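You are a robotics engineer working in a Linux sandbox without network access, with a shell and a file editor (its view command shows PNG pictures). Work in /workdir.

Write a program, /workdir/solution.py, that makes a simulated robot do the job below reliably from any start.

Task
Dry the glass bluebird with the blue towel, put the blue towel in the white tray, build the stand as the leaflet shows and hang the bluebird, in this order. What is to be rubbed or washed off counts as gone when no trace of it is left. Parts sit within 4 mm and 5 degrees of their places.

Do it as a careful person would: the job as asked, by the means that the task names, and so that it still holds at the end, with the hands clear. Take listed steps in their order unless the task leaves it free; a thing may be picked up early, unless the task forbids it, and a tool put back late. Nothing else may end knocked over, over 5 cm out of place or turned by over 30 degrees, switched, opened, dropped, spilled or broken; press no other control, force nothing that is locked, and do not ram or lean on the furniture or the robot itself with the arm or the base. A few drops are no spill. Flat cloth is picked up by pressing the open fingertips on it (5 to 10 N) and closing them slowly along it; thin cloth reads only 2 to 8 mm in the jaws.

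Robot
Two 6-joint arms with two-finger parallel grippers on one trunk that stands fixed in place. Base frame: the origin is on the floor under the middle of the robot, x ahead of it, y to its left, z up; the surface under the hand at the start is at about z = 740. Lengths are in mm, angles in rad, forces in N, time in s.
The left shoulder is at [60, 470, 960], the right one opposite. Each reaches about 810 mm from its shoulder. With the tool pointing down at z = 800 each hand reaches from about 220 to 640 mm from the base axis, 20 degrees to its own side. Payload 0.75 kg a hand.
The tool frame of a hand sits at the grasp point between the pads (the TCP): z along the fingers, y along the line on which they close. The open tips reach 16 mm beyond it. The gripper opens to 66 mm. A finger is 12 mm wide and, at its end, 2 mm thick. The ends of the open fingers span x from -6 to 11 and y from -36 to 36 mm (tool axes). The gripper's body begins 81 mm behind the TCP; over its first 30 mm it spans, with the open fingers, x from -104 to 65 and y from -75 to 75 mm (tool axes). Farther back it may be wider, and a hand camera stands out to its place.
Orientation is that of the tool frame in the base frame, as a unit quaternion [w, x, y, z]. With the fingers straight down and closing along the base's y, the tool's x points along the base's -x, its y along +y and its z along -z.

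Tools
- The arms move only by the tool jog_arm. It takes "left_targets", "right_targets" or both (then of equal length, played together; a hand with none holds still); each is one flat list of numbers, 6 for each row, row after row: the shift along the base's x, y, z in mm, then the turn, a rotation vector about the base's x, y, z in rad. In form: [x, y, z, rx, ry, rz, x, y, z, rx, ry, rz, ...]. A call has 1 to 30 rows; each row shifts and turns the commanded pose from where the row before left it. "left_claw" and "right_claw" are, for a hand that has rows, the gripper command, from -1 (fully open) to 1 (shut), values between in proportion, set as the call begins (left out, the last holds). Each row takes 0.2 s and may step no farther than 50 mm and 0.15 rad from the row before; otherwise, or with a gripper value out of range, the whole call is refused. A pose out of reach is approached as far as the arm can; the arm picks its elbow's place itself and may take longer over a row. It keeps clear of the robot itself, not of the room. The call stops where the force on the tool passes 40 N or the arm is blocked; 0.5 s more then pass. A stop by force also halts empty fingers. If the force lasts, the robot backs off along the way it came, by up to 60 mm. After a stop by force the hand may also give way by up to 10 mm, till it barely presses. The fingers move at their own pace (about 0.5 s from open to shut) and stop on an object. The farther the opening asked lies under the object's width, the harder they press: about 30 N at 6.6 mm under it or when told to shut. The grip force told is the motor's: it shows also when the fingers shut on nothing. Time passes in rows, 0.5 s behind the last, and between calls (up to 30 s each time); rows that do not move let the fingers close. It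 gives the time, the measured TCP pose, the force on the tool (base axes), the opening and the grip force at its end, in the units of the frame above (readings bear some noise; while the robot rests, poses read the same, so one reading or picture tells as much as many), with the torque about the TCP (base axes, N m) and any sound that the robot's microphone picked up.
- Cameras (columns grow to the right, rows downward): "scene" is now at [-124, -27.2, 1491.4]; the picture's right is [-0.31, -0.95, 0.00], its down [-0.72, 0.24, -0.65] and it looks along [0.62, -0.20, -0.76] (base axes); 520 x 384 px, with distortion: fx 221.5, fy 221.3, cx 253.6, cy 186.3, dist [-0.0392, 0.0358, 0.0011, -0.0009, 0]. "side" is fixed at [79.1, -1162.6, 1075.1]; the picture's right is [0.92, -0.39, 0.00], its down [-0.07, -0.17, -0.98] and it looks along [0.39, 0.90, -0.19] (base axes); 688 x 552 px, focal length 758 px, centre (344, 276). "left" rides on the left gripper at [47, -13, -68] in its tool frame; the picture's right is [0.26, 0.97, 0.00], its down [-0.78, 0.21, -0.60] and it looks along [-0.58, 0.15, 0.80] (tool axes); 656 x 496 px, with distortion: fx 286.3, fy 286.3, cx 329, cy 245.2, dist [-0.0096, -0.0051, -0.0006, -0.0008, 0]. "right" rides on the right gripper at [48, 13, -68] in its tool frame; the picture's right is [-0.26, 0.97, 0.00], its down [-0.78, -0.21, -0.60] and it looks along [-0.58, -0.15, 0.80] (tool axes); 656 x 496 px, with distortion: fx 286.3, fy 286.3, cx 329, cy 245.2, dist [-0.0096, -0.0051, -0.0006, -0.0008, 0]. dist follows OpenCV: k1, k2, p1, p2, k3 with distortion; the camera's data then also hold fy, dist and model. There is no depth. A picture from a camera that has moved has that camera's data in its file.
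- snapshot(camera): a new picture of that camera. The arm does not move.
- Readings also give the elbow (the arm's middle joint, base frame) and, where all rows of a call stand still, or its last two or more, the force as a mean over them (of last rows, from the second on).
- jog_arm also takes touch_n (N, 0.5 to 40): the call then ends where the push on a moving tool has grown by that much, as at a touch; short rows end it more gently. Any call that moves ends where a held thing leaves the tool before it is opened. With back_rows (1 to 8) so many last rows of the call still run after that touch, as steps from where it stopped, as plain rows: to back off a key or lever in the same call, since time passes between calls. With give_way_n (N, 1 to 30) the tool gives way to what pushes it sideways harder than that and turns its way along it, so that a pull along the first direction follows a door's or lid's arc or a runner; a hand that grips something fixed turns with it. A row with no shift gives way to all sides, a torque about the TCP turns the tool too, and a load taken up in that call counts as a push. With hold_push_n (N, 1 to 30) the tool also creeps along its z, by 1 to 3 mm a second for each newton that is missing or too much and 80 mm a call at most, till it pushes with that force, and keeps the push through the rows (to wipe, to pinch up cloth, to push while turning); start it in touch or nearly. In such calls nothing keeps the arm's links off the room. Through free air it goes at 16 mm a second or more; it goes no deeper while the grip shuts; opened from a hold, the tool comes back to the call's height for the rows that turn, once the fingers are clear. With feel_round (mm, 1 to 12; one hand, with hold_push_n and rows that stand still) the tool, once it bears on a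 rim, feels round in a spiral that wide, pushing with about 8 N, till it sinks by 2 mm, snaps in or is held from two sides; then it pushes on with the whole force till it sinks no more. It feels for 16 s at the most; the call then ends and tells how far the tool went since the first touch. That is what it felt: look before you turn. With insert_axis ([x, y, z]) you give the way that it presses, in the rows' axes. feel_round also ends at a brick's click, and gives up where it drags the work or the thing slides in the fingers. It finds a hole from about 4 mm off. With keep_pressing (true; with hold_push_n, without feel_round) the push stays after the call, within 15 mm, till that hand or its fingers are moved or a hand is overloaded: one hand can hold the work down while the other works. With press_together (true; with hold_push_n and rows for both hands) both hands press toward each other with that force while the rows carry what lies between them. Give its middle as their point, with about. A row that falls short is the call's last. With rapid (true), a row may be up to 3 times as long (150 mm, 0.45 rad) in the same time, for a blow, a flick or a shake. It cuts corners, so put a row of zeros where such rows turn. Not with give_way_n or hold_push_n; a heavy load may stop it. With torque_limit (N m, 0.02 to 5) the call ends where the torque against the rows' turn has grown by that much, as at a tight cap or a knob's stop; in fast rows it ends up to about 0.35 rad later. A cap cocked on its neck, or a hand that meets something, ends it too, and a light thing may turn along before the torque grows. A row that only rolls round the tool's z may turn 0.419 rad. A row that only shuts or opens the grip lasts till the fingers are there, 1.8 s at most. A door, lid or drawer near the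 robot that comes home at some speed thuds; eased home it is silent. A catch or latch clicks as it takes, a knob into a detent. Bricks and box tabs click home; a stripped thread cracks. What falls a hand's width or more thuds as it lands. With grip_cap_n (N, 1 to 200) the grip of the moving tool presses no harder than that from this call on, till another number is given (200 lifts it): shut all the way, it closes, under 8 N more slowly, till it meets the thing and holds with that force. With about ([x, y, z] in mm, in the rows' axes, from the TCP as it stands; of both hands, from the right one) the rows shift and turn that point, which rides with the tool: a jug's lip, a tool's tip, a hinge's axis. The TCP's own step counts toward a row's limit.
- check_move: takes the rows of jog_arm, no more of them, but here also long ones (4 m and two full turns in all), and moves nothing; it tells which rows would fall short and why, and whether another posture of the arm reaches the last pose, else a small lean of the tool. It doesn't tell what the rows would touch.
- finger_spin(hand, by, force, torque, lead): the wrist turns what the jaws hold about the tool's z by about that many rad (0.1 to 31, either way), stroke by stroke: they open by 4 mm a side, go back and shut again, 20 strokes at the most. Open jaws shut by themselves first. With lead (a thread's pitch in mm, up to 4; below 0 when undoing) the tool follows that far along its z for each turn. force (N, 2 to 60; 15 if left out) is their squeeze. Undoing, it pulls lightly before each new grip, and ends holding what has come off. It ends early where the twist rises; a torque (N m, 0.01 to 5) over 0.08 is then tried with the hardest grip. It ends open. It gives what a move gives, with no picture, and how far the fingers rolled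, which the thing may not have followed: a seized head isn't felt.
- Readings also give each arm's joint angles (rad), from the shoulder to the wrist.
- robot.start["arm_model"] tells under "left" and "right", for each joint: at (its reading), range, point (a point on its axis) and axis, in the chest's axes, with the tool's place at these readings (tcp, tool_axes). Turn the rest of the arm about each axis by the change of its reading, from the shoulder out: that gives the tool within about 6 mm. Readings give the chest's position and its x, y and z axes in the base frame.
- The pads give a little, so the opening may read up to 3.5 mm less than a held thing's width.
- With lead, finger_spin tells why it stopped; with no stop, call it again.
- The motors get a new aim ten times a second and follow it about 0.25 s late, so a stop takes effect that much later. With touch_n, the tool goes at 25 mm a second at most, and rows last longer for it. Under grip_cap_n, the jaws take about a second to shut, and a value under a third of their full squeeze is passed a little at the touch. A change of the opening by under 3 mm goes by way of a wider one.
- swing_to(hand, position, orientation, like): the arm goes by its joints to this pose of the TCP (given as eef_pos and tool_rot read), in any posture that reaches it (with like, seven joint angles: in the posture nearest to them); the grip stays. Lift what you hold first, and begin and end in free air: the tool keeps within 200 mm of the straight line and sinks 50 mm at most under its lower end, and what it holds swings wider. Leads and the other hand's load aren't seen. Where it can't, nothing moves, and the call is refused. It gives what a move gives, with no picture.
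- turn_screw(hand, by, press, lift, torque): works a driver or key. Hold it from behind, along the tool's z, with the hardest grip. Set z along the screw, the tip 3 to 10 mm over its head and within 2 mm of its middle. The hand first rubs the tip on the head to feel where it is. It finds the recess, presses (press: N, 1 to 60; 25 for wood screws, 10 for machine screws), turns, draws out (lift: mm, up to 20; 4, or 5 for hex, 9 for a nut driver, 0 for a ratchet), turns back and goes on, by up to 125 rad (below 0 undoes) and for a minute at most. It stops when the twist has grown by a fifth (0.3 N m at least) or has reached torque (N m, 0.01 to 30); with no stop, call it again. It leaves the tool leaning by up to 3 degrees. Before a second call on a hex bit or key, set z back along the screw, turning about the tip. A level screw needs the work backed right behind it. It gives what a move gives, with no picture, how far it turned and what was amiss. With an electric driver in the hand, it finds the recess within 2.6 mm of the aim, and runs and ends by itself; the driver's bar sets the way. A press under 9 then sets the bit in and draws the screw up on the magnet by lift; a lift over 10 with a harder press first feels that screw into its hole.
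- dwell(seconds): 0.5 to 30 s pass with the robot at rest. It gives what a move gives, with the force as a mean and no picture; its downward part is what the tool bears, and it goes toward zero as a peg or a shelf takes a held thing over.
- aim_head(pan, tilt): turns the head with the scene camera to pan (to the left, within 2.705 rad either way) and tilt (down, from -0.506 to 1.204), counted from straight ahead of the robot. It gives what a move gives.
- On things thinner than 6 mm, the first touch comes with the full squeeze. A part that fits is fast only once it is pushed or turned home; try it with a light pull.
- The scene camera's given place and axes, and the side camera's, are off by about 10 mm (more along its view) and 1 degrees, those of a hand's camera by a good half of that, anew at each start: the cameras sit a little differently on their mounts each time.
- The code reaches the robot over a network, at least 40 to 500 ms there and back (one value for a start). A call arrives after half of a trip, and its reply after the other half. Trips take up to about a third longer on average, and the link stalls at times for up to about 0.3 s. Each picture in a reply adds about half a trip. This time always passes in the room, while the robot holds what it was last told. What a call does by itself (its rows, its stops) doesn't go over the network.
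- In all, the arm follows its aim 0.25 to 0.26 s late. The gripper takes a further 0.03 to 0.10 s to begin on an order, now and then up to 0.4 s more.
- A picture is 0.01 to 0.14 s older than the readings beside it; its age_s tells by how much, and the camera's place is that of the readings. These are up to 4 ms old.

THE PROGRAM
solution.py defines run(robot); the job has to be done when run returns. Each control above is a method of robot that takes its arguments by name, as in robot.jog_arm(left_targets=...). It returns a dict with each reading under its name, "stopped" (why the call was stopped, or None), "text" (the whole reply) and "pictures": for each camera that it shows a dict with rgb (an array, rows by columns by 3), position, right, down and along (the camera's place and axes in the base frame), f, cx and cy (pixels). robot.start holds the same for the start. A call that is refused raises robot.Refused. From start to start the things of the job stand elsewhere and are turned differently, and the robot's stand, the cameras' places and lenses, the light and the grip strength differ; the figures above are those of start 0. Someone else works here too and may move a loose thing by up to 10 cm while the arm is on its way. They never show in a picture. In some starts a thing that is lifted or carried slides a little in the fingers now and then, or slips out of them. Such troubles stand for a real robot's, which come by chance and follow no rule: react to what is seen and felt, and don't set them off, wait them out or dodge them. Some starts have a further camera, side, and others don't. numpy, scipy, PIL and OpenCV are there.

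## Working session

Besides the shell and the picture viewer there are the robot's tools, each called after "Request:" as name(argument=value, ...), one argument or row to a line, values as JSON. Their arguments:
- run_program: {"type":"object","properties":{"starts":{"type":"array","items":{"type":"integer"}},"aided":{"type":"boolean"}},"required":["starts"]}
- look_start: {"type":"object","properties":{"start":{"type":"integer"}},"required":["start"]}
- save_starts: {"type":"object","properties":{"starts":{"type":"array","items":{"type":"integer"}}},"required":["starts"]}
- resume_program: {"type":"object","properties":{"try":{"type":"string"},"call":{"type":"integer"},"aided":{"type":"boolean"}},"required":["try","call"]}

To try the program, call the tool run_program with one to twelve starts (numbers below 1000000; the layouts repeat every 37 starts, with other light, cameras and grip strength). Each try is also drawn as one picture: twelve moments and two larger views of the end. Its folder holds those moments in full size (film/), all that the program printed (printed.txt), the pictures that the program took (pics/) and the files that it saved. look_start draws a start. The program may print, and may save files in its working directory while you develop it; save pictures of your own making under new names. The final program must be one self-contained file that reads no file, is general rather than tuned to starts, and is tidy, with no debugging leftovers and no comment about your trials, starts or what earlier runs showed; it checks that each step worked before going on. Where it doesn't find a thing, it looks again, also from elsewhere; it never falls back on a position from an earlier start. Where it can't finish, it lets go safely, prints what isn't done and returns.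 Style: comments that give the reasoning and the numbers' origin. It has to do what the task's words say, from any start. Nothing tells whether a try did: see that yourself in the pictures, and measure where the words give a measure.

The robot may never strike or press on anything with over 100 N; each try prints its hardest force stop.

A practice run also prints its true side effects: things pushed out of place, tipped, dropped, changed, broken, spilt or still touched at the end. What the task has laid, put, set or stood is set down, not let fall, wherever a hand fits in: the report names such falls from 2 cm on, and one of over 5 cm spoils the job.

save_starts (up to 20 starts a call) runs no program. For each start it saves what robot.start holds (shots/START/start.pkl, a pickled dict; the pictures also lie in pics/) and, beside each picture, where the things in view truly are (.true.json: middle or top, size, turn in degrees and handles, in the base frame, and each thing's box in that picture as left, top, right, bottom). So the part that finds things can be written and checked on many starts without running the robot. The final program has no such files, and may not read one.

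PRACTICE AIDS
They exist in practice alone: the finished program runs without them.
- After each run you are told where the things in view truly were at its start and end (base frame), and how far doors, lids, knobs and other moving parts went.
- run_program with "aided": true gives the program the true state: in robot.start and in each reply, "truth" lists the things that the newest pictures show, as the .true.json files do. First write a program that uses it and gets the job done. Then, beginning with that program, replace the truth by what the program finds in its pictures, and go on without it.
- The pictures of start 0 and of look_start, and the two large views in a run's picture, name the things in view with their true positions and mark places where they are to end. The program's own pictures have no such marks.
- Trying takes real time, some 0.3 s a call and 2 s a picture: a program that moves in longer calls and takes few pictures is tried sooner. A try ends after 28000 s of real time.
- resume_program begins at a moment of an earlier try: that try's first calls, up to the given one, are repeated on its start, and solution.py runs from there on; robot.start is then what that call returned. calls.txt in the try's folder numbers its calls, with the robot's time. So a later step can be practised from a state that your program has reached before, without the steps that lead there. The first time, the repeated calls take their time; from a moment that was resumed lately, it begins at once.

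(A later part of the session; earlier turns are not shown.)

View /workdir/dev/m.png

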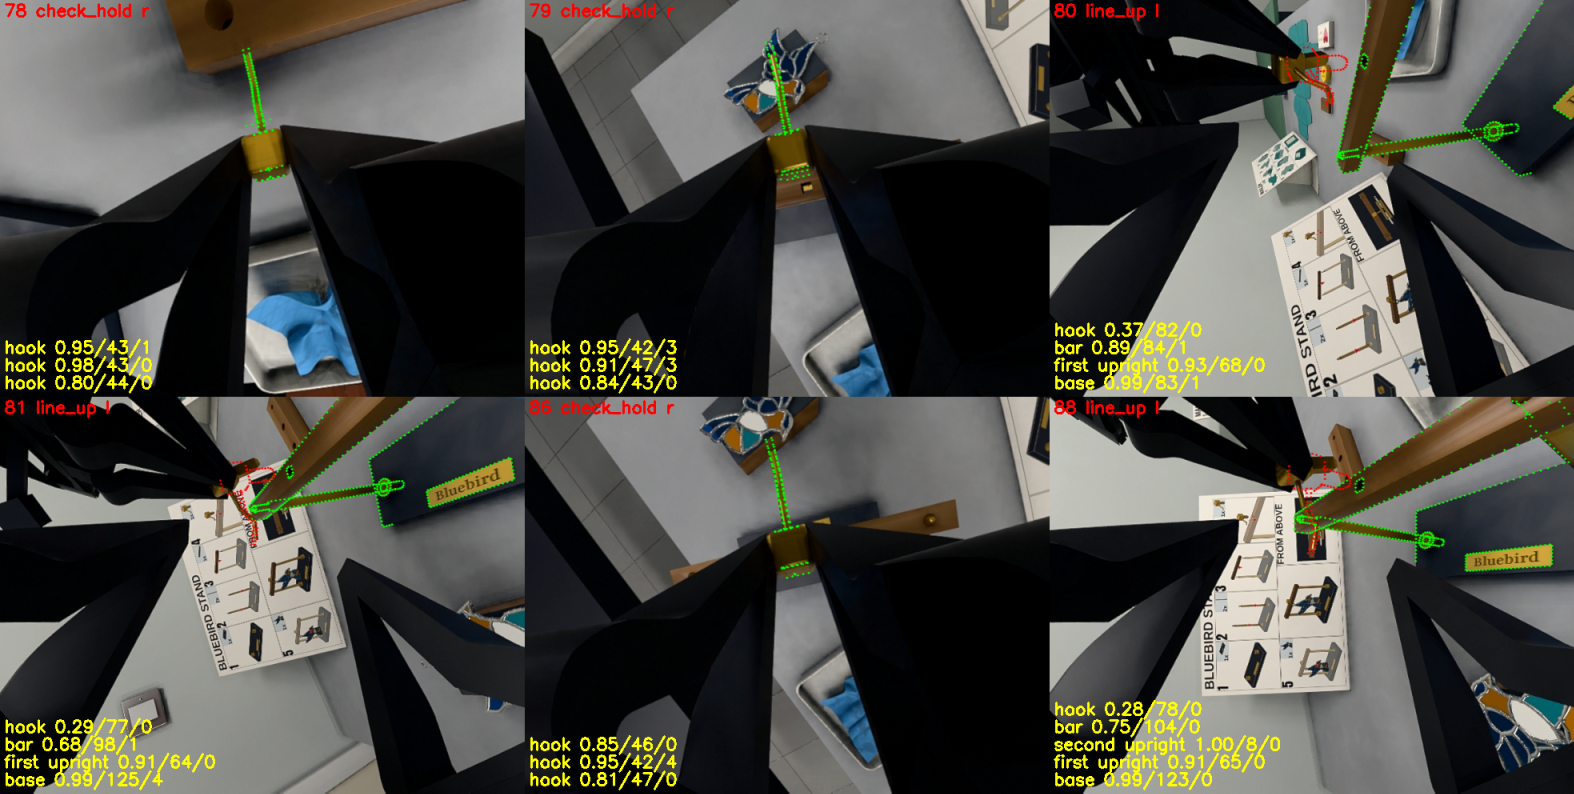

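```bash
cd /workdir && wc -l src/*.py && cat dev/mk.sh && cat src/h_hands.py
```

```text
   315 src/a_geom.py
   266 src/c_vision.py
    92 src/d_models.py
   206 src/d_things.py
   175 src/d_things_search.py
   216 src/e_belief.py
   281 src/f_arm.py
   391 src/g_rig.py
   377 src/h_hands.py
   435 src/i_job.py
  2754 total
#!/bin/sh
# mk.sh -> development build with logging; mk.sh final -> the plain program
cd /workdir; if [ "$1" = final ]; then cat src/*.py > solution.py; else cat src/*.py dev/aid.py $1 > solution.py; fi; python3 -m py_compile solution.py


# ----------------------------------------------------------------------------------------------
# Picking up, setting down and lining up
# ----------------------------------------------------------------------------------------------
BACK = pose((0, 0, -35))        # from a grasp to where the hand begins its straight way in
RISE = 45.0                     # lifts an upright clear of its 32 mm deep hole
RELAY = 4.0                     # the cost of setting a thing down to take it anew


class Goals:
    """Poses that a thing may be brought to, each with a cost. It comes from lead away, and must be
    held within span of its origin."""

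    def __init__(self, poses, costs=0.0, lead=RISE * EZ, span=np.inf):
        self.poses, self.costs, self.lead, self.span = np.reshape(poses, (-1, 4, 4)), np.zeros(len(poses)) + costs, lead, span


class Hands(Rig):
    def __init__(self, robot):
        super().__init__(robot)
        self.taken_from, self.draw = {}, 0
        self.failed = {name: np.zeros(len(kind_of(name).grasps.holds)) for name in ("towel", "base", *SEATS)}    # tries, for each hold

    def go(self, arm, T, margin=18.0, speed=180.0):
        """Travels to T; the other arm makes room if it must."""
        q = inverse(arm.side, T)
        if arm.room(q) < min(30, arm.room(q, ("other arm",)) - 1):
            self.park(arm.other)
        if not arm.travel(T, margin, speed):
            self.park(arm.other)
            if not any(arm.travel(T, less, speed) for less in (margin, margin / 2)):
                raise Trouble("no free way for the %s arm" % arm.side)

    def strains(self, arm, name, places, grasps, slack=0.0, lead=RISE * EZ):
        """For each of the thing's places and each grasp, the strain there, backed off and lead away."""
        T = np.asarray(places)[:, None] @ grasps
        return arm.worst_strain([T, T @ BACK, shifted(T, lead)], kind_of(name).grasps.opening, (name,), slack)

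    def grasp_poses(self, name):
        kind, place = kind_of(name), self.belief[name]
        return kind.grasps.over(place, max(TABLE, at(place, kind.corners)[:, 2].min()))

    def pick_costs(self, arm, name):
        """For each hold the least cost of taking the thing where it is, and the grasp that has it."""
        kind, place, (T, rise) = kind_of(name), self.belief[name], self.grasp_poses(name)
        grasps, starts = kind.grasps, shifted(T, BACK[2, 3] * kind.grasps.ways @ place[:3, :3].T)
        cost = grasps.costs + 0.3 * rise + arm.worst_strain([T, starts, shifted(T, RISE * EZ)], grasps.openings, (name, "towel"))
        boxes = self.obstacles((name, "table", "towel"))
        for share in (0.0, 0.5):        # the closing fingers must not catch anything else
            k = np.isfinite(cost)
            if k.any():
                openings = share * grasps.openings[k] + (1 - share) * grasps.widths[grasps.hold[k]]
                cost[k] += np.where(clearance(moved_balls(T[k], finger_balls(openings)), boxes) > -0.3, 0, np.inf)
        k = np.isfinite(cost) & (grasps.slants > 0)
        if k.any():         # the thing must not swing into another as it is squared up
            before, after = moved_balls(place, kind.balls), moved_balls(T[k] @ inv(grasps.holds[grasps.hold[k]]), kind.balls)
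            gaps = np.minimum(clearance(after, boxes), clearance((before + after) / 2, boxes))
            cost[k] += np.where(gaps > min(8, clearance(before, boxes) - 1), 0, np.inf)
        cost = cost.reshape(len(grasps.holds), -1)
        return cost.min(1) + 2 * self.failed[name], cost.argmin(1) + cost.shape[1] * np.arange(len(cost))

    def goal_costs(self, arm, name, goals, holds, slack=0.0):
        """For each goal and each hold."""
        cost = self.strains(arm, name, goals.poses, holds, slack, goals.lead) + goals.costs[:, None]
        return np.where(np.linalg.norm(holds[:, :3, 3], axis=1) < goals.span, cost, np.inf)

    def put_costs(self, arm, name, goals, which):
        """For each hold in which, the least cost of bringing the thing to a goal."""
        holds = kind_of(name).grasps.holds
        cost = np.full(len(holds), np.inf)
        cost[which] = self.goal_costs(arm, name, goals, holds[which]).min(0, initial=np.inf)
        return cost

    def choose(self, name, goals, picks):
        """The cost, arm and grasp that best suit both the thing's present place and a goal. The
        dearer picks are only reckoned with if they might still win."""
        best, least = (np.inf, None, None), min(cost.min() for cost, _ in picks.values())
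        for (low, high), arm in itertools.product(((0, least + 1), (least + 1, np.inf)), picks):
            cost, grasp = picks[arm]
            cost = cost + self.put_costs(arm, name, goals, (cost >= low) & (cost < min(high, best[0] - 0.5)))
            if cost.min() < best[0]:
                best = cost.min(), arm, grasp[cost.argmin()]
        return best

    def holder_of(self, name):
        return next((arm for arm in self.arms if arm.held == name), None)

    def free_places(self, name, drop=0.0):
        """Places to lay the thing down (drop over the table), and the cost of each. Half of them are chosen to
        suit the way it is held, or can be taken. The draw stays the same till it has proved of no use,
        so that a planned place comes up again."""
        kind, n, rng, holder = kind_of(name), 9000, np.random.default_rng(self.draw), self.holder_of(name)
        home, soft = self.taken_from[name] if holder else self.belief[name], name == "towel"
        near = np.linspace(0, 1, n)[:, None] ** 1.5 * rng.normal(size=(n, 3)) * (200, 200, 1 if soft else 6)
        spots = home[:2, 3] + near[:, :2]
        if not soft:        # a part may have to go far, for the other arm to take it
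            spots[n // 2:] = rng.uniform(self.low, self.high, (n // 2, 2))
        places = pose(np.c_[spots, np.full(n, TABLE + drop)], about(2, yaw_of(home) + near[:, 2]))
        places = places @ rng.choice(kind.rests, n) @ rng.choice(kind.same, n)
        corners, luck = at(places, kind.corners)[..., :2], 12 * rng.random(n)
        gaps = np.full(n, -np.inf)
        inside = np.all((corners > self.low - 5) & (corners < np.minimum(self.high + 5, (680, 1e4))), (1, 2))
        if inside.any():
            gaps[inside] = clearance(moved_balls(places[inside], kind.balls), self.obstacles((name, "table")))
        order = np.argsort(luck - np.minimum(gaps, 30))
        cells = np.round(np.c_[places[order, :2, 3] / 15, 2.4 * places[order, :3, :3].reshape(-1, 9)])
        order = order[np.sort(np.unique(cells, axis=0, return_index=True)[1])[:1000]]       # one of each that are much alike
        order, suits = order[gaps[order] > (-6 if soft else 8)], []
        for arm in [holder] if holder else self.arms:
            if holder:
                holds = inv(self.belief.value[name])[None]
            else:
                cost = self.pick_costs(arm, name)[0]
                holds = kind.grasps.holds[np.argsort(cost)[:min(10, np.isfinite(cost).sum())]]
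            suits.append(np.isfinite(self.strains(arm, name, places[order], holds, 1.5 if holder else 0.0)).any(1))
        half = {"towel": 30, "hook": 350}.get(name, 100)      # the hook has many ways to lie
        order = np.union1d(order[:half], order[np.any(suits, 0)][:half])
        return places[order], RELAY + 8 / (gaps[order] + 10)

    def relay(self, name, costs):
        """costs(arm, holds wanted) is what each hold costs at one end of the thing's way. Returns
        the free places with their costs from that end, and the holds' costs with up to two of these
        places in between."""
        grasps, (places, fees) = kind_of(name).grasps, self.free_places(name)
        steps = {arm: self.strains(arm, name, places, grasps.holds) for arm in self.arms}
        costs = {arm: costs(arm, np.isfinite(steps[arm]).any(0)) for arm in self.arms}
        for _ in range(2):
            value = fees + np.min([(steps[arm] + costs[arm]).min(1) for arm in self.arms], 0)
            costs = {arm: np.minimum(costs[arm], grasps.hold_costs + (steps[arm] + value[:, None]).min(0, initial=np.inf)) for arm in self.arms}
        return Goals(places[np.isfinite(value)], value[np.isfinite(value)]), costs

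    def stations(self, name, goals):
        """Free places, each with the cost of going on from there to the goals."""
        return self.relay(name, lambda arm, wanted: kind_of(name).grasps.hold_costs + self.put_costs(arm, name, goals, wanted))[0]

    def best_goal(self, arm, goals):
        """The goal that suits the way the thing is really held, or None."""
        cost = self.goal_costs(arm, arm.held, goals, inv(self.belief.value[arm.held])[None], 1.5)[:, 0]
        return goals.poses[cost.argmin()] if np.isfinite(cost).any() else None

    def free_hands(self, keep=None):
        for arm in self.arms:
            if arm.held and arm.held != keep:
                self.put_by(arm, Goals([self.taken_from[arm.held]]))

    def check_neighbours(self, name):
        """A falling thing or a groping hand may have pushed the tray or the base."""
        for other in ("tray", "base"):
            if self.gap(name, other) < 45:
                self.belief.loosen(other, lying(10, 0.08))
                self.locate(other)

    def fetch(self, name, goals):
        """Gets the thing into a hand so that it can go to one of the goals, if need be by laying it
        down on the way. Returns the arm and that goal."""
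        self.free_hands(name)
        for _ in range(8):
            arm = self.holder_of(name)
            if arm:
                goal = self.best_goal(arm, goals)
                if goal is not None:
                    return arm, goal
                self.put_by(arm, goals)
            self.locate(name)
            if name in self.strayed or self.failed[name].any():
                self.check_neighbours(name)
            picks = {arm: self.pick_costs(arm, name) for arm in self.arms}
            best = self.choose(name, goals, picks)
            if best[0] > 2 * RELAY:
                best = min(best, self.choose(name, self.stations(name, goals), picks), key=lambda option: option[0])
            if not np.isfinite(best[0]):
                break
            self.take(best[1], name, best[2])
        self.draw += 1
        raise Trouble("no hand can get a fitting hold of the %s" % name)

    def take(self, arm, name, k):
        """Takes the thing with its grasp k. A hold that fails is less likely to be chosen again."""
        hold, self.taken_from[name] = kind_of(name).grasps.hold[k], self.belief[name]
        G = inv(self.belief[name]) @ self.grasp_poses(name)[0][k]
        self.failed[name][hold] += 1
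        if name == "towel":
            self.pinch(arm, G)
        else:
            self.reach_for(arm, name, G, k)
            self.grip(arm, name, k)
        self.failed[name][hold] -= 1

    def reach_for(self, arm, name, G, k):
        """Brings the open hand to G in the thing's frame, looking at the thing at each stage."""
        belief, grasps, planned = self.belief, kind_of(name).grasps, self.belief[name]
        start, close, brink = (shifted(G, back * grasps.ways[k]) for back in (BACK[2, 3], -18, -6))
        arm.jaws(grasps.openings[k])
        self.go(arm, planned @ start)
        arm.way_back = [arm.tool]
        for stage in (close, G):
            if not self.spot([arm.look()], name, whole=False):
                raise Trouble("the %s is not where it was" % name)
            change = gap_between(planned @ G, belief[name] @ G)
            if norm(change[:3]) > 15 or norm(change[3:]) > 0.25:
                raise Trouble("the %s has been moved" % name)
            if stage is G:      # a short last step ends truer than a long one
                if arm.miss(belief[name] @ close) > grasps.openings[k] / 10:
                    arm.settle(belief[name] @ close, 1.2)
                arm.line(belief[name] @ brink, speed=30)
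            arm.line(belief[name] @ stage, speed=30)
        fit = self.edge_fit([arm.look()], name)
        if not self.trusted(fit) and fit.count > 30 and fit.share < 0.3:
            raise Trouble("the %s has shifted under the fingers" % name)
        if arm.miss(belief[name] @ G) > 0.8:
            arm.settle(belief[name] @ G)

    def grip(self, arm, name, k):
        """Shuts the jaws, and lifts the thing unless it is the base."""
        belief, grasps, place, tool = self.belief, kind_of(name).grasps, self.belief[name], arm.tool
        width, slant, seated = grasps.widths[grasps.hold[k]], grasps.slants[k], belief.parent[name]
        off = gap_between(np.eye(4), inv(tool) @ place @ grasps.poses[k]) * (1, 0, 1, 0, 1, 0)     # the pads square it up
        self.touching = True
        arm.rest()
        if slant:       # under so low a cap the jaws close slowly, and the thing swings round gently
            arm.jaws(0, grip_cap_n=6)
        arm.jaws(0, grip_cap_n=200)
        if not -4.0 < arm.opening - width < 1.9:
            raise Trouble("the jaws read %.1f mm on the %s" % (arm.opening, name))
        held = nudged(np.eye(4), off) @ inv(grasps.holds[grasps.hold[k]])
        belief.put(name, held, spread_about(vec(1.5, 0.2, 1.5, 0, 0.04, 0) + (0.012 + 0.5 * slant) * vec(8, 0, 8, 1, 0.3, 1), held[:3, 3]), arm.side)
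        arm.held, arm.least_gap, arm.setbacks = name, max(width - 8, 1.0), 0
        if name != "base":
            self.lift(arm, RISE)
            if seated and name in RODS:
                self.pull_clear(arm)
            elif not self.check_hold(arm) and not seated:
                self.touching = True
                arm.line(tool, speed=25)
                self.let_go(arm, place, loose(5, 0.1))
                raise Trouble("the %s did not sit in the jaws as it should" % name)

    def lift(self, arm, height):
        arm.way_back = [shifted(arm.tool, height * EZ)]
        arm.line(shifted(arm.tool, 10 * EZ), speed=20)
        arm.line(*arm.way_back)
        self.touching = False

    def pinch(self, arm, G):
        """The open fingertips press on the cloth with 8 N, a little more after each failure, and close
        along it in steps. The first push takes up what gap is left, the second sets the force."""
        belief = self.belief
        arm.jaws(66)
        self.go(arm, shifted(belief["towel"] @ G, 60 * EZ))
        sight, = self.sights([arm.look()], "towel")
        blue, seen = sight.read(self.cloth, sight.view.colours["blue"])
        if np.sum(seen & (blue < 0.2)) > 0.3 * seen.sum():
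            raise Trouble("the towel is not where it was")
        arm.way_back, self.touching = [arm.tool], True
        arm.line(shifted(belief["towel"] @ G, -4 * EZ))
        for _ in range(2):
            arm.press(min(7 + self.failed["towel"].sum(), 12))
        for opening in (50, 35, 20, 8, 0):
            arm.jaws(opening)
        if arm.opening < 0.8:
            raise Trouble("the fingers shut on no cloth")
        belief.put("towel", inv(G), loose(5, 0.1), arm.side)
        arm.held, arm.least_gap = "towel", 0.6
        self.lift(arm, 70)

    def check_hold(self, arm):
        """Sees anew how the thing sits between the pads, for it may have slid or turned there. A hand's
        own camera sees neither end of an upright, so the other hand looks at that, best along the line
        about which it swings."""
        name, belief, view, slides, best = arm.held, self.belief, None, (), None
        if name in RODS:
            arm.way_on = [shifted(arm.tool, rise * EZ) for rise in (-60, 50)]
            view = self.view(arm.other, at(belief[name], np.outer(np.linspace(0, ROD_LENGTH, 5), EZ)), 220,
                             lambda lines: np.abs(unit(lines) @ arm.tool[:3, 1]) - 4 * np.abs(unit(lines)[:, 2] - 0.3), (name,))
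            if view is None:
                return True
            slides = range(-80, 81, 8)
        view = view or arm.look()
        before, held = belief.state(), belief.value[name]
        near, far, askew = (spread_about(vec(slide, across, slide, tip, swing, tip), held[:3, 3])
                            for slide, across, swing, tip in ((2.5, 0.1, 0.04, 0.005), (9, 0.1, 0.15, 0.005), (4, 2, 0.1, 0.12)))
        guesses = [(held, near, 3, 0.0), (held, far, 16, 0.12), (held, askew, 16, 0.2)] + [(held @ pose(d * EZ), near, 2, 0.08) for d in slides]
        if name == "bar":
            guesses.append((held @ KINDS["bar"].twins[1], far, 8, 0.05))
        for T, spread, tries, handicap in guesses:
            belief.restore(before)
            belief.value[name] = T
            belief.loosen(name, spread)
            fit = self.edge_fit([view], name, tries)
            merit = fit.score - handicap * fit.count        # the likelier guess wins a near tie
            if best is None or (merit > best[0] and fit.share > 0.55):
                best = merit, fit, belief.state()
        belief.restore(best[2])
        return self.trusted(best[1], 0.45)

    def pull_clear(self, arm):
        """An upright that has slid in the jaws may still have its foot in a hole; it is then lifted farther."""
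        name = arm.held
        for _ in range(3):
            self.check_hold(arm)
            sunk = TABLE + SOCKET_TOP - at(self.belief[name], kind_of(name).corners)[:, 2].min()
            if sunk < -3:
                break
            self.lift(arm, sunk + 18)

    def tool_for(self, arm, place):
        """The tool pose that puts the held thing at place."""
        return place @ inv(self.belief.value[arm.held])

    def let_go(self, arm, T, spread, parent=None):
        """Opens the jaws and backs off; the thing is then taken to be at T in the parent's frame.
        From a hanging bird they open fully, or the finger in its notch would drag it round."""
        name, arm.held = arm.held, None
        self.belief.put(name, T, spread, parent)
        arm.way_back = [shifted(arm.tool, 60 * EZ) if name == "towel" else arm.tool @ BACK]
        arm.rest()
        arm.jaws(66 if parent == "hook" else min(arm.opening + kind_of(name).grasps.play - 2, 66))
        arm.line(*arm.way_back)
        self.touching, arm.way_on = False, []

    def set_down(self, arm, place):
        name = arm.held
        self.go(arm, self.tool_for(arm, shifted(place, (70 if name == "towel" else RISE) * EZ)), 35 if name == "towel" else 18)
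        if name != "towel":
            self.check_hold(arm)
        arm.way_back = [arm.tool]
        arm.line(self.tool_for(arm, shifted(place, 5 * EZ)))
        self.touching = True
        arm.line(self.tool_for(arm, shifted(place, -1.5 * EZ)), speed=15)
        self.let_go(arm, place, loose(3, 0.12) if name == "hook" else lying(4, 0.08))
        self.note(name)

    def put_by(self, arm, goals):
        """Lays the held thing on the table, where it can best be taken on to the goals. If the
        fingertips would meet the table first, it is let go a few millimetres above it."""
        name = arm.held
        place = self.best_goal(arm, self.stations(name, goals))
        if place is not None:
            return self.set_down(arm, place)
        for drop in (0, 4, 9, 16):
            place = self.best_goal(arm, Goals(*self.free_places(name, drop)))
            if place is not None:
                self.set_down(arm, place)
                return self.lose(name)
        self.draw += 1
        raise Trouble("there is no free place for the %s" % name)

    def watch(self, watcher, name, point, target, distance):
        """Takes the watcher to where it learns most about how a point of one thing lies to the target."""
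        known = np.linalg.inv(self.belief.between(name, point, target) + 0.01 * np.eye(3))

        def worth(lines):       # from 17 to 45 degrees up: flatter hides the holes, steeper the part's end
            e, blur = unit(lines), 0.1 + 0.0012 * np.linalg.norm(lines, axis=1)
            left = np.linalg.inv(known + (np.eye(3) - e[:, :, None] * e[:, None, :]) / blur[:, None, None] ** 2)
            slope = np.maximum(0.3 - e[:, 2], e[:, 2] - 0.7).clip(0)
            return -0.8 * np.log(left[:, 0, 0] + left[:, 1, 1] + 0.3 * left[:, 2, 2]) - 8 * slope

        spots = at(self.belief[name], point) + np.vstack([np.zeros(3), 18 * np.eye(3), -18 * np.eye(3)])
        return self.view(watcher, spots, distance, worth, (target, name))

    def recover(self):
        """Takes the hands out of touch the way they came."""
        for arm in self.arms:
            way, arm.way_back, arm.way_on = arm.way_back, [], []
            try:
                if arm.held == "base":
                    self.let_go(arm, flat(*self.belief["base"][:2, 3], yaw_of(self.belief["base"])), lying(8, 0.12))
                elif way:
                    if not arm.held and arm.value("grasp_force") > 3:
                        arm.jaws(min(arm.opening + 14, 66))
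                    arm.line(*way, speed=30)
                    self.touching = False
                    arm.settle(way[-1], 3.0)
            except Trouble as trouble:
                print("Backing off:", trouble)
        self.touching = False
```

```bash
cd /workdir && cat src/i_job.py
```

```text
# ----------------------------------------------------------------------------------------------
# The job
# ----------------------------------------------------------------------------------------------
# The way of the ring's middle in the hook's frame: from in front of the tip down into the dip.
RING_WAY = np.array([(0, -84, 8), (0, -54, 8), (0, -48, 8), (0, -40, 5.5), WIRE[2]])
# The panes' middles in an order that keeps the fingertips on the glass. They stay over the block
# too, for pressing on the overhang would tip the bird.
WIPE_TOUR = np.clip([PANES[k][1].mean(0) for k in (3, 0, 3, 1, 2, 5, 6, 13, 7, 8, 11, 12, 13, 10, 9, 4, 3)], (-30, -62, 0), (30, 48, 9))
WIPE_TOUR[1, 1] = 48
TOUCH_HEIGHT = 7.5  # of the fingertips over the block when they rest on the bird with the cloth between
# Dry panes stay under 0.045 and wet ones pass 0.1; the small head pane is mostly lead, which shines by itself.
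WET = np.where(np.arange(len(PANES)) == 9, 0.16, 0.06)


def goals_of(name, stand):
    """Where a part may go, for a base at stand. The bar must not be held over its holes. The bird may
    come with its tail forward, since it swings plumb by itself; it stays turned as it is hung, so that is
    a last resort. It faces the front, unless it has fallen on its face; the glass is the same from behind."""
    if name != "bird":
        return Goals(stand @ PARTS[name] @ kind_of(name).same, 0.0, (60 if name in RODS else 50) * EZ, 62 if name == "bar" else np.inf)
    swings = list(itertools.product((0, -0.2, 0.2), (0, 0.17), (np.eye(4), FACE_DOWN)))
    return Goals([stand @ PARTS["hook"] @ pose(WIRE[2], about(2, yaw) @ about(0, np.pi / 2 - lean)) @ pose(-RING) @ face for yaw, lean, face in swings],
                 [15 * abs(yaw) + 4 * lean + 3 * (face is FACE_DOWN) for yaw, lean, face in swings], stand[:3, :3] @ (RING_WAY[0] - WIRE[2]))


def stand_up_to(name, stand):
    """The base and the parts that are in place before this one."""
    return [("base", stand)] + [(part, stand @ T) for part, T in itertools.takewhile(lambda item: item[0] != name, PARTS.items())]


def drags(starts, rng):
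    """For each start (x, y, yaw) a random way to drag the base by one socket: straight, round and
    straight again. It is too heavy to lift, and turns about its far end like a trailer; 30 mm or
    more of pull for each radian let the grip follow that. Returns the ends held and the ways."""
    n = len(starts)
    end, angle = rng.choice((-1, 1), n), rng.uniform(-2.2, 2.2, (n, 1))
    first, then, radius = (rng.uniform(low, 130, (n, 1)).clip(least) for low, least in ((-130, 0), (0, 0), (-50, 30)))
    angle *= rng.random((n, 1)) ** 0.4
    pulls = np.hstack([np.tile(part, count) / count for part, count in ((first, 6), (radius * np.abs(angle), 20), (then, 6))])
    yaws = starts[:, 2:] + angle * ramp(np.arange(33), 6, 26)
    ahead = end[:, None, None] * np.stack([np.cos(yaws), np.sin(yaws)], -1)
    tails = np.cumsum(np.concatenate([starts[:, None, :2] - 100 * ahead[:, :1], pulls[..., None] * ahead[:, 1:]], 1), 1)
    return end, np.concatenate([tails + 100 * ahead, yaws[..., None]], -1)


def socket_distance(states, end, side):
    """From a shoulder, seen from above."""
    sockets = states[..., :2] + SOCKET_X * np.asarray(end)[..., None] * np.stack([np.cos(states[..., 2]), np.sin(states[..., 2])], -1)
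    return np.linalg.norm(sockets - SHOULDER[side][:2], axis=-1)


def planar(states):
    return pose(np.concatenate([states[..., :2], np.full(states.shape[:-1] + (1,), TABLE)], -1), about(2, states[..., 2]))


class Job(Hands):
    site = np.eye(4)        # where the base has been set ready

    def tray_goals(self):
        """The towel's long side goes along the tray's."""
        return Goals([self.belief["tray"] @ pose((0, 0, 8), about(2, a)) for a in (-np.pi / 2, np.pi / 2)])

    def wipe(self, depth):
        belief = self.belief
        self.free_hands()
        if "towel" not in self.lost:        # a fallen towel may hide the bird
            self.locate("bird")
            if belief["bird"][2, 2] < 0.99:     # it has been tipped
                self.set_down(*self.fetch("bird", Goals([shifted(belief["block"], BLOCK_TOP * EZ)])))
        tour = at(belief["bird"], WIPE_TOUR * (1, 1, 0) + (TOUCH_HEIGHT - 4) * EZ)
        far = tour[np.linalg.norm(tour - SHOULDER["left"], axis=1).argmax()]
        turns = about(2, degrees(0, 360, 15))
        arm, _ = self.fetch("towel", Goals(pose(far + 4 * EZ, turns)))
        ways = self.tool_for(arm, pose(tour, turns[:, None]))
        turned = np.linalg.norm(turn_of(ways[:, 0, :3, :3] @ arm.tool[:3, :3].T), axis=1)
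        way = ways[np.argmin(arm.strain(ways, 2, ("bird", "block"), 1.5).max(1) + 0.1 * turned)]
        self.go(arm, shifted(way[0], 70 * EZ), 35)
        self.touching = True
        way = shifted(way, -depth * EZ)
        for strokes in (way[:1], way[1:], way[-2::-1]):
            arm.way_back = [shifted(strokes[-1], 70 * EZ)]
            arm.line(*strokes, speed=35)
        self.lift(arm, 70)
        self.put_by(arm, self.tray_goals())

    def wet_panes(self):
        """Looks at the bird closely from several sides. A lamp's reflection shows from one side only
        and a bead from all, so the views vote on each pane; one that none shows counts as wet."""
        self.locate("bird")
        views, wet, dry = [], np.zeros(len(PANES)), np.zeros(len(PANES))
        for _ in range(5):
            points = at(self.belief["bird"], grid((-45, 40), (-70, 0, 60), BIRD_FACE))
            for view in self.overview(points, 130, views, 1.5):
                views.append(view)
                if self.match(view, "bird", 4):
                    view.camera = self.belief[view.name]
                    reading = glints(view, self.belief["bird"])
                    wet, dry = wet + (reading >= WET), dry + (reading < WET)
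            if np.all(np.maximum(wet, dry) >= 2):
                break
        return int(np.sum(wet >= dry))

    def dry_bird(self):
        """Each further round presses harder: 5 mm under the touch gives some 6 N."""
        for depth in (5.0, 7.0, 8.0):
            self.attempt(self.wipe, depth)
            if not self.attempt(self.wet_panes):
                return
        print("Some panes of the bluebird still glint after three rounds of wiping.")

    def stow_towel(self):
        self.locate("tray")
        self.set_down(*self.fetch("towel", self.tray_goals()))
        self.locate("tray")
        self.locate("towel")
        if np.any(np.abs(at(inv(self.belief["tray"]), self.cloth)[:, :2]) > TRAY_HALF, axis=1).mean() > 0.04:
            raise Trouble("the towel hangs over the tray's rim")

    def footprints(self, *ignore):
        """Points along the outlines of all that the base could run into."""
        points = []
        for name in set(self.things()) - {"base", "bird", *RODS, *ignore}:
            for box in kind_of(name).solids:
                (hx, hy, hz), T = box.half, self.belief[name] @ box.frame
                points += [at(T, border(-hx, hx, -hy, hy, z, 12)) for z in (-hz, hz)[:1 + (name in ("hook", "bar"))]]
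        return np.vstack(points)[:, :2].astype(np.float32)

    def slab_gaps(self, ways, points):
        """The least gap between the slab and the points, or the front of the known table, along each way."""
        gaps = []
        for x, y, yaw in np.moveaxis(ways.astype(np.float32), 0, -1)[..., None]:
            c, s, dx, dy = np.cos(yaw), np.sin(yaw), points[:, 0] - x, points[:, 1] - y
            apart = np.maximum(np.abs(c * dx + s * dy) - 100, np.abs(c * dy - s * dx) - 45).min(1)
            gaps.append(np.minimum(apart, (x - 100 * np.abs(c) - 45 * np.abs(s))[:, 0] - self.low[0] + 10))
        return np.array(gaps).T

    def build_cost(self, stand, picks, limit=np.inf):
        """How well the hands could build the stand and hang the bird with the base at stand."""
        total = 3 * ramp(at(stand, RING_WAY[0])[0], 330, 250)       # glass is not carried near the table's front edge
        for name in ("bird", "hook", "bar", *RODS[::-1]):
            with self.without("base"), self.reserving(stand_up_to(name, stand)):
                total += self.choose(name, goals_of(name, stand), picks[name])[0]
            if total >= limit:
                return np.inf
        return total

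    def drag_grasp(self, end, way):
        """The cost, arm and grasp for one drag."""
        grasps, options = KINDS["base"].grasps, []
        which = np.flatnonzero(grasps.poses[:, 0, 3] * end > 0)
        for arm in self.arms:
            cost = grasps.costs[which] + 2 * self.failed["base"][grasps.hold[which]]
            worst = self.strains(arm, "base", planar(way[[0, -1]]), grasps.poses[which]).max(0)
            able = np.isfinite(worst)
            worst[able] = np.maximum(worst[able], arm.strain(planar(way[4:-1:4])[:, None] @ grasps.poses[which[able]], 35, ("base",)).max(0, initial=0))
            options.append(((cost + worst).min(), arm, which[(cost + worst).argmin()]))
        return min(options, key=lambda option: option[0])

    def drag_plans(self):
        """Random plans of up to three drags that keep clear of things and within 700 mm of a shoulder,
        each as (cost, ends held, ways). They are grouped by where they lead, the cheapest first."""
        start, cells = vec(*self.belief["base"][:2, 3], yaw_of(self.belief["base"])), {}
        points = self.footprints()
        points = points[np.linalg.norm(points - start[:2], axis=1) < 380]
        least = min(12.0, self.slab_gaps(start[None, None], points)[0, 0] - 1)
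        level = [(0.0, [], [])]
        for _ in range(3):
            parents = [level[k] for k in self.rng.integers(len(level), size=2000)]
            ends, ways = drags(np.array([ways[-1][-1] if ways else start for _, _, ways in parents]), self.rng)
            gaps = self.slab_gaps(ways, points)
            far = np.min([np.maximum.accumulate(socket_distance(ways, ends[:, None], side), 1) for side in SHOULDER], 0)
            counts = np.logical_and.accumulate((gaps > least) & (far < 700), 1).sum(1)
            for (cost, before, earlier), end, way, gap, reach, count in zip(parents, ends, ways, gaps, far, counts):
                for n in range(count, 4, -4):
                    length = np.linalg.norm(np.diff(way[:n] * (1, 1, 100), axis=0), axis=1).sum()
                    own = 1.5 + length / 300 + 15 / (gap[3:n].min().clip(0) + 5) + 15 / (gap[n - 1].clip(0) + 5) + 2 * ramp(reach[n - 1], 590, 700)
                    if length > 20:
                        cell = tuple(np.round(vec(*way[n - 1, :2], wrap(way[n - 1, 2])) / (25, 25, 0.2)))
                        cells.setdefault(cell, []).append((cost + own, before + [end], earlier + [way[:n]]))
            cells = {cell: sorted(plans, key=lambda plan: plan[0])[:4] for cell, plans in cells.items()}
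            level = [plans[0] for plans in cells.values()] or level
        return list(cells.values())

    def plan_base(self, picks, limit):
        """The cheapest plan that ends in a place fit for building; None if none comes under the limit."""
        groups = self.drag_plans() if limit > 5 else []
        if not groups:
            return None
        # The whole cost takes long to reckon, so the places are first sorted by what asks most of them:
        # hanging the bird, and the right arm's reach to the farther socket.
        states = np.array([plans[0][2][-1][-1] for plans in groups])
        hung = planar(states) @ goals_of("bird", np.eye(4)).poses[0]
        with self.without("base"):
            hanging = [(self.strains(arm, "bird", hung, KINDS["bird"].grasps.holds[cheap]) + cost[cheap]).min(1)
                       for arm, (cost, _) in picks["bird"].items() for cheap in [np.argsort(cost)[:14]]]
        reaching = np.maximum(*[socket_distance(states, end, "right") for end in (-1, 1)])
        rank = [plans[0][0] for plans in groups] + np.min(hanging, 0) + np.maximum(reaching - 560, 0) / 15
        best, reckoned = None, 0
        for k in np.argsort(rank)[:min(200, np.isfinite(rank).sum())]:
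            for cost, ends, ways in groups[k]:
                cost += sum(0.5 * self.drag_grasp(end, way)[0] for end, way in zip(ends, ways))
                if cost < limit:
                    cost, reckoned = cost + self.build_cost(planar(ways[-1][-1]), picks, limit - cost), reckoned + 1
                    if cost < limit:
                        best, limit = (cost, ends, ways), cost
                    break
            if reckoned >= (24 if np.isfinite(limit) else 120):
                break
        return best

    def part_picks(self, name):
        """What each hold of a part costs each arm. The hook and the bar may be laid down on the way
        and taken anew, and whichever hinders the other is taken first."""
        with self.without(*{"bar": ["hook"], "hook": ["bar"]}.get(name, [])):
            picks = {arm: self.pick_costs(arm, name) for arm in self.arms}
            costs = self.relay(name, lambda arm, _: picks[arm][0])[1] if name in ("hook", "bar") else {arm: picks[arm][0] for arm in self.arms}
        if not np.isfinite(list(costs.values())).any():        # then it tells nothing about where to build
            costs = {arm: kind_of(name).grasps.hold_costs for arm in self.arms}
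        return {arm: (costs[arm], picks[arm][1]) for arm in self.arms}

    def drag(self, end, way):
        cost, arm, k = self.drag_grasp(end, way)
        self.take(arm, "base", k)
        way = way[np.r_[True, np.any(np.diff(way, axis=0) != 0, axis=1)]]
        arm.line(*(planar(way[1:]) @ KINDS["base"].grasps.poses[k]), speed=70)
        self.recover()

    def set_aside(self, name, stand, keep_off=()):
        """Moves a loose part out of the way, to where it can later be taken for its place."""
        with self.reserving([*stand_up_to(name, stand), *keep_off]):
            stations = self.stations(name, goals_of(name, stand))
        self.set_down(*self.fetch(name, stations))

    def place_base(self):
        """The bird has to come from the name plate's side, so the base is turned and pulled to where
        the arms can work on it. After each drag it is looked at and the rest planned anew."""
        for _ in range(7):
            self.locate("base")
            picks = {name: self.part_picks(name) for name in ("bird", *PARTS)}
            here = self.build_cost(self.belief["base"], picks)
            plan = self.plan_base(picks, here - 1)
            loose_parts = [name for name in ("hook", "bar") if norm(self.belief[name][:3, 3] - self.belief["base"][:3, 3]) < 330]
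            with self.without(*loose_parts):
                cleared = self.plan_base(picks, (plan[0] if plan else here) - 2 * RELAY) if loose_parts else None
            if (plan or cleared) and any(arm.held for arm in self.arms):
                self.free_hands()
                continue
            if cleared:
                swept = np.vstack(cleared[2])
                in_way = [name for name in loose_parts if self.slab_gaps(swept[None], self.footprints(*set(self.things()) - {name})).min() < 25]
                for name in in_way:
                    self.set_aside(name, planar(swept[-1]), [("base", T @ pose((0, y, 0))) for T in planar(swept[::4]) for y in (-20, 20)])
                plan = cleared
            if plan is None:
                if np.isfinite(here):
                    self.site = self.belief["base"]
                    return
                raise Trouble("no place to build the stand was found")
            self.drag(plan[1][0], plan[2][0])
        raise Trouble("the base did not come to a place fit for building")

    def line_up(self, arm, joints, distance, limit=0.45):
        """The other hand looks till each joint (a point of the held thing, and the part that it meets)
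        is known to within limit across."""
        name = arm.held
        for point, target in joints:
            good = 0
            for _ in range(5):
                view = self.watch(arm.other, name, point, target, distance)
                if view is None:
                    continue
                seen = self.match_stand(view, name)
                good += target in seen and name in seen
                if good > (len(joints) == 1) and np.linalg.eigvalsh(self.belief.between(name, point, target)[:2, :2]).max() < limit ** 2:
                    break
            if not good:
                raise Trouble("the %s and the %s could not be seen together" % (name, target))

    def match_stand(self, view, held):
        """Matches all that has been built, then the held part; returns what was seen."""
        return [name for name in ("base", *filter(self.mounted, PARTS), held) if self.match(view, name)]

    def insert(self, arm, place, depth, joints, distance):
        """Puts the held part in and lets go. place(h) is its pose h above where it begins to enter."""
        name = arm.held
        self.go(arm, self.tool_for(arm, place(30)))
        self.check_hold(arm)
        seated = self.tool_for(arm, place(-depth))
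        arm.way_back, arm.way_on = [self.tool_for(arm, place(30))], [seated, seated @ BACK]
        arm.line(self.tool_for(arm, place(13)))
        self.line_up(arm, joints, distance)
        for height in (5, 2):
            arm.line(self.tool_for(arm, place(height)), speed=20)
            self.match_stand(arm.other.look(), name)

        def sunk():
            return -gap_between(place(0), self.belief[name])[2]

        # The command goes on past the mouth: a part that missed it stays behind and presses with a few newtons.
        self.touching = True
        arm.line(self.tool_for(arm, place(-8)), speed=15)
        if sunk() < 3.5:
            arm.send([arm.command] * 2, hold_push_n=8, feel_round=4, insert_axis=[0, 0, -1])
            if sunk() < 3.5:
                raise Trouble("the %s did not find its hole" % name)
        arm.line(self.tool_for(arm, place(-depth - 4)), speed=20)
        if sunk() < depth - 3:
            arm.press(12)
            if sunk() < depth - 9:
                raise Trouble("the %s sticks %.0f mm above its seat" % (name, depth - sunk()))
        # The fingers may have cocked it or met the stand; then it slides the last bit once they open.
        T, spread, parent = SEATS[name]
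        self.let_go(arm, T, spread + max(depth - sunk(), 0) * np.r_[EZ, 0, 0, 0], parent)

    def fit_rod(self, name):
        belief = self.belief
        arm, goal = self.fetch(name, goals_of(name, belief["base"]))
        goal = inv(belief["base"]) @ goal
        self.insert(arm, lambda h: belief["base"] @ shifted(goal, (SOCKET_TOP - SEAT + h) * EZ), SOCKET_TOP - SEAT, [(np.zeros(3), "base")], 140)

    def hook_hinders(self):
        """Whether the hook lies against the bar, or where the fingers have to go."""
        def least_cost():
            return min(self.pick_costs(arm, "bar")[0].min() for arm in self.arms)

        with self.without("hook"):
            unhindered = least_cost()
        return self.gap("hook", "bar") < 4 or least_cost() > unhindered + RELAY

    def fit_bar(self):
        belief = self.belief
        if not self.holder_of("bar") and "hook" not in self.lost and self.hook_hinders():
            self.set_aside("hook", belief["base"])
        arm, goal = self.fetch("bar", goals_of("bar", belief["base"]))
        flip = (inv(belief["base"]) @ goal)[:3, :3]

        def place(h):
            a, b = (at(belief[rod], (0, 0, ROD_LENGTH)) for rod in RODS)
            return pose((a + b) / 2 + (BAR_HALF + h) * EZ, about(2, np.arctan2(b[1] - a[1], b[0] - a[0])) @ flip)

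        self.insert(arm, place, ROD_LENGTH - ROD_SHOULDER, [(flip.T @ (PARTS[rod][0, 3], 0, -BAR_HALF), rod) for rod in RODS], 140)
        for rod in RODS:
            belief.loosen(rod, vec(0, 0, 0, 0.008, 0.008, 0))

    def fit_hook(self):
        belief = self.belief
        arm, _ = self.fetch("hook", goals_of("hook", belief["base"]))
        self.insert(arm, lambda h: belief["bar"] @ pose((0, 0, BAR_HALF + PEG + h)), PEG, [(-PEG * EZ, "bar")], 120)
        belief.loosen("bar", vec(1.5, 1.5, 0.1, 0.01, 0.001, 0.01))

    def hang_bird(self):
        belief = self.belief
        arm, goal = self.fetch("bird", goals_of("bird", belief["base"]))
        lean = (inv(belief["base"]) @ goal)[:3, :3]

        def tool(ring_place):
            return self.tool_for(arm, pose(at(belief["hook"], ring_place), belief["base"][:3, :3] @ lean) @ pose(-RING))

        self.go(arm, tool(RING_WAY[0]), speed=100)
        self.check_hold(arm)
        arm.way_back, arm.way_on = [arm.tool], [tool(WIRE[2] - 10 * EZ)]
        arm.line(tool(RING_WAY[1]))
        self.line_up(arm, [(RING, "hook")], 170, 0.8)
        self.match_stand(arm.look(), "bird")
        arm.way_back = [tool(p) for p in RING_WAY[::-1]]
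        for p in RING_WAY[2:]:
            arm.line(tool(p), speed=15)
        # Only a ring that is on the wire holds the hand up when that is sent 7 mm lower.
        self.touching = True
        arm.line(tool(WIRE[2] - (RING_DROP + 7) * EZ), speed=15)
        below = WIRE[2, 2] - at(inv(belief["hook"]), at(belief["bird"], RING))[2]
        if below > RING_DROP + 5:
            raise Trouble("the bluebird's ring missed the hook")
        arm.line(tool(WIRE[2] - (below - 0.5) * EZ), speed=15)
        seat, *rest = SEATS["bird"]
        self.let_go(arm, seat @ FACE_DOWN if lean[1, 2] > 0 else seat, *rest)

    def mounted(self, name):
        """Whether it is in its seat and, for the stand's parts, all the way down: they may be off by 4 mm."""
        T, _, parent = SEATS[name]
        return self.belief.parent[name] == parent and (name == "bird" or self.belief.value[name][2, 3] < T[2, 3] + 3)

    def mount(self, name):
        arm = self.holder_of(name)
        if arm:         # a try has failed: someone may have moved the base, or at the third time the hold is at fault
            arm.setbacks += 1
            if name in RODS:
                self.pull_clear(arm)
            self.locate("base")
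            if arm.setbacks >= 3:
                self.put_by(arm, goals_of(name, self.belief["base"]))
        if name == RODS[0] and norm(self.belief["base"][:3, 3] - self.site[:3, 3]) > 20:
            self.place_base()
        if name in self.lost:
            self.locate(name)
        if not self.mounted(name):
            {"bar": self.fit_bar, "hook": self.fit_hook, "bird": self.hang_bird}.get(name, lambda: self.fit_rod(name))()
        self.locate(name)
        if not self.mounted(name):
            raise Trouble("the %s is not at its place" % name)

    def attempt(self, step, *arguments):
        """Each step takes up from whatever state it finds, so after a trouble it is simply begun again."""
        for tries_left in range(11, -1, -1):
            try:
                return step(*arguments)
            except Trouble as trouble:
                print("Trouble:", trouble)
                self.recover()
                if not tries_left:
                    raise

    def withdraw(self):
        """Lays down whatever is still held and takes both hands clear."""
        for step, *arguments in ((self.free_hands,), (self.park, self.left), (self.park, self.right)):
            try:
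                step(*arguments)
            except Trouble as trouble:
                print("Withdrawing:", trouble)


def run(robot):
    job = Job(robot)
    steps = [("find the things", job.attempt, job.survey), ("dry the bluebird", job.dry_bird),
             ("put the towel in the tray", job.attempt, job.stow_towel), ("set the base ready", job.attempt, job.place_base),
             *[("fit the " + name, job.attempt, job.mount, name) for name in PARTS], ("hang the bluebird", job.attempt, job.mount, "bird")]
    for k, (_, step, *arguments) in enumerate(steps):
        try:
            step(*arguments)
        except Trouble:
            print("Not done: " + "; ".join(title for title, *_ in steps[k:]) + ".")
            break
    job.withdraw()
```

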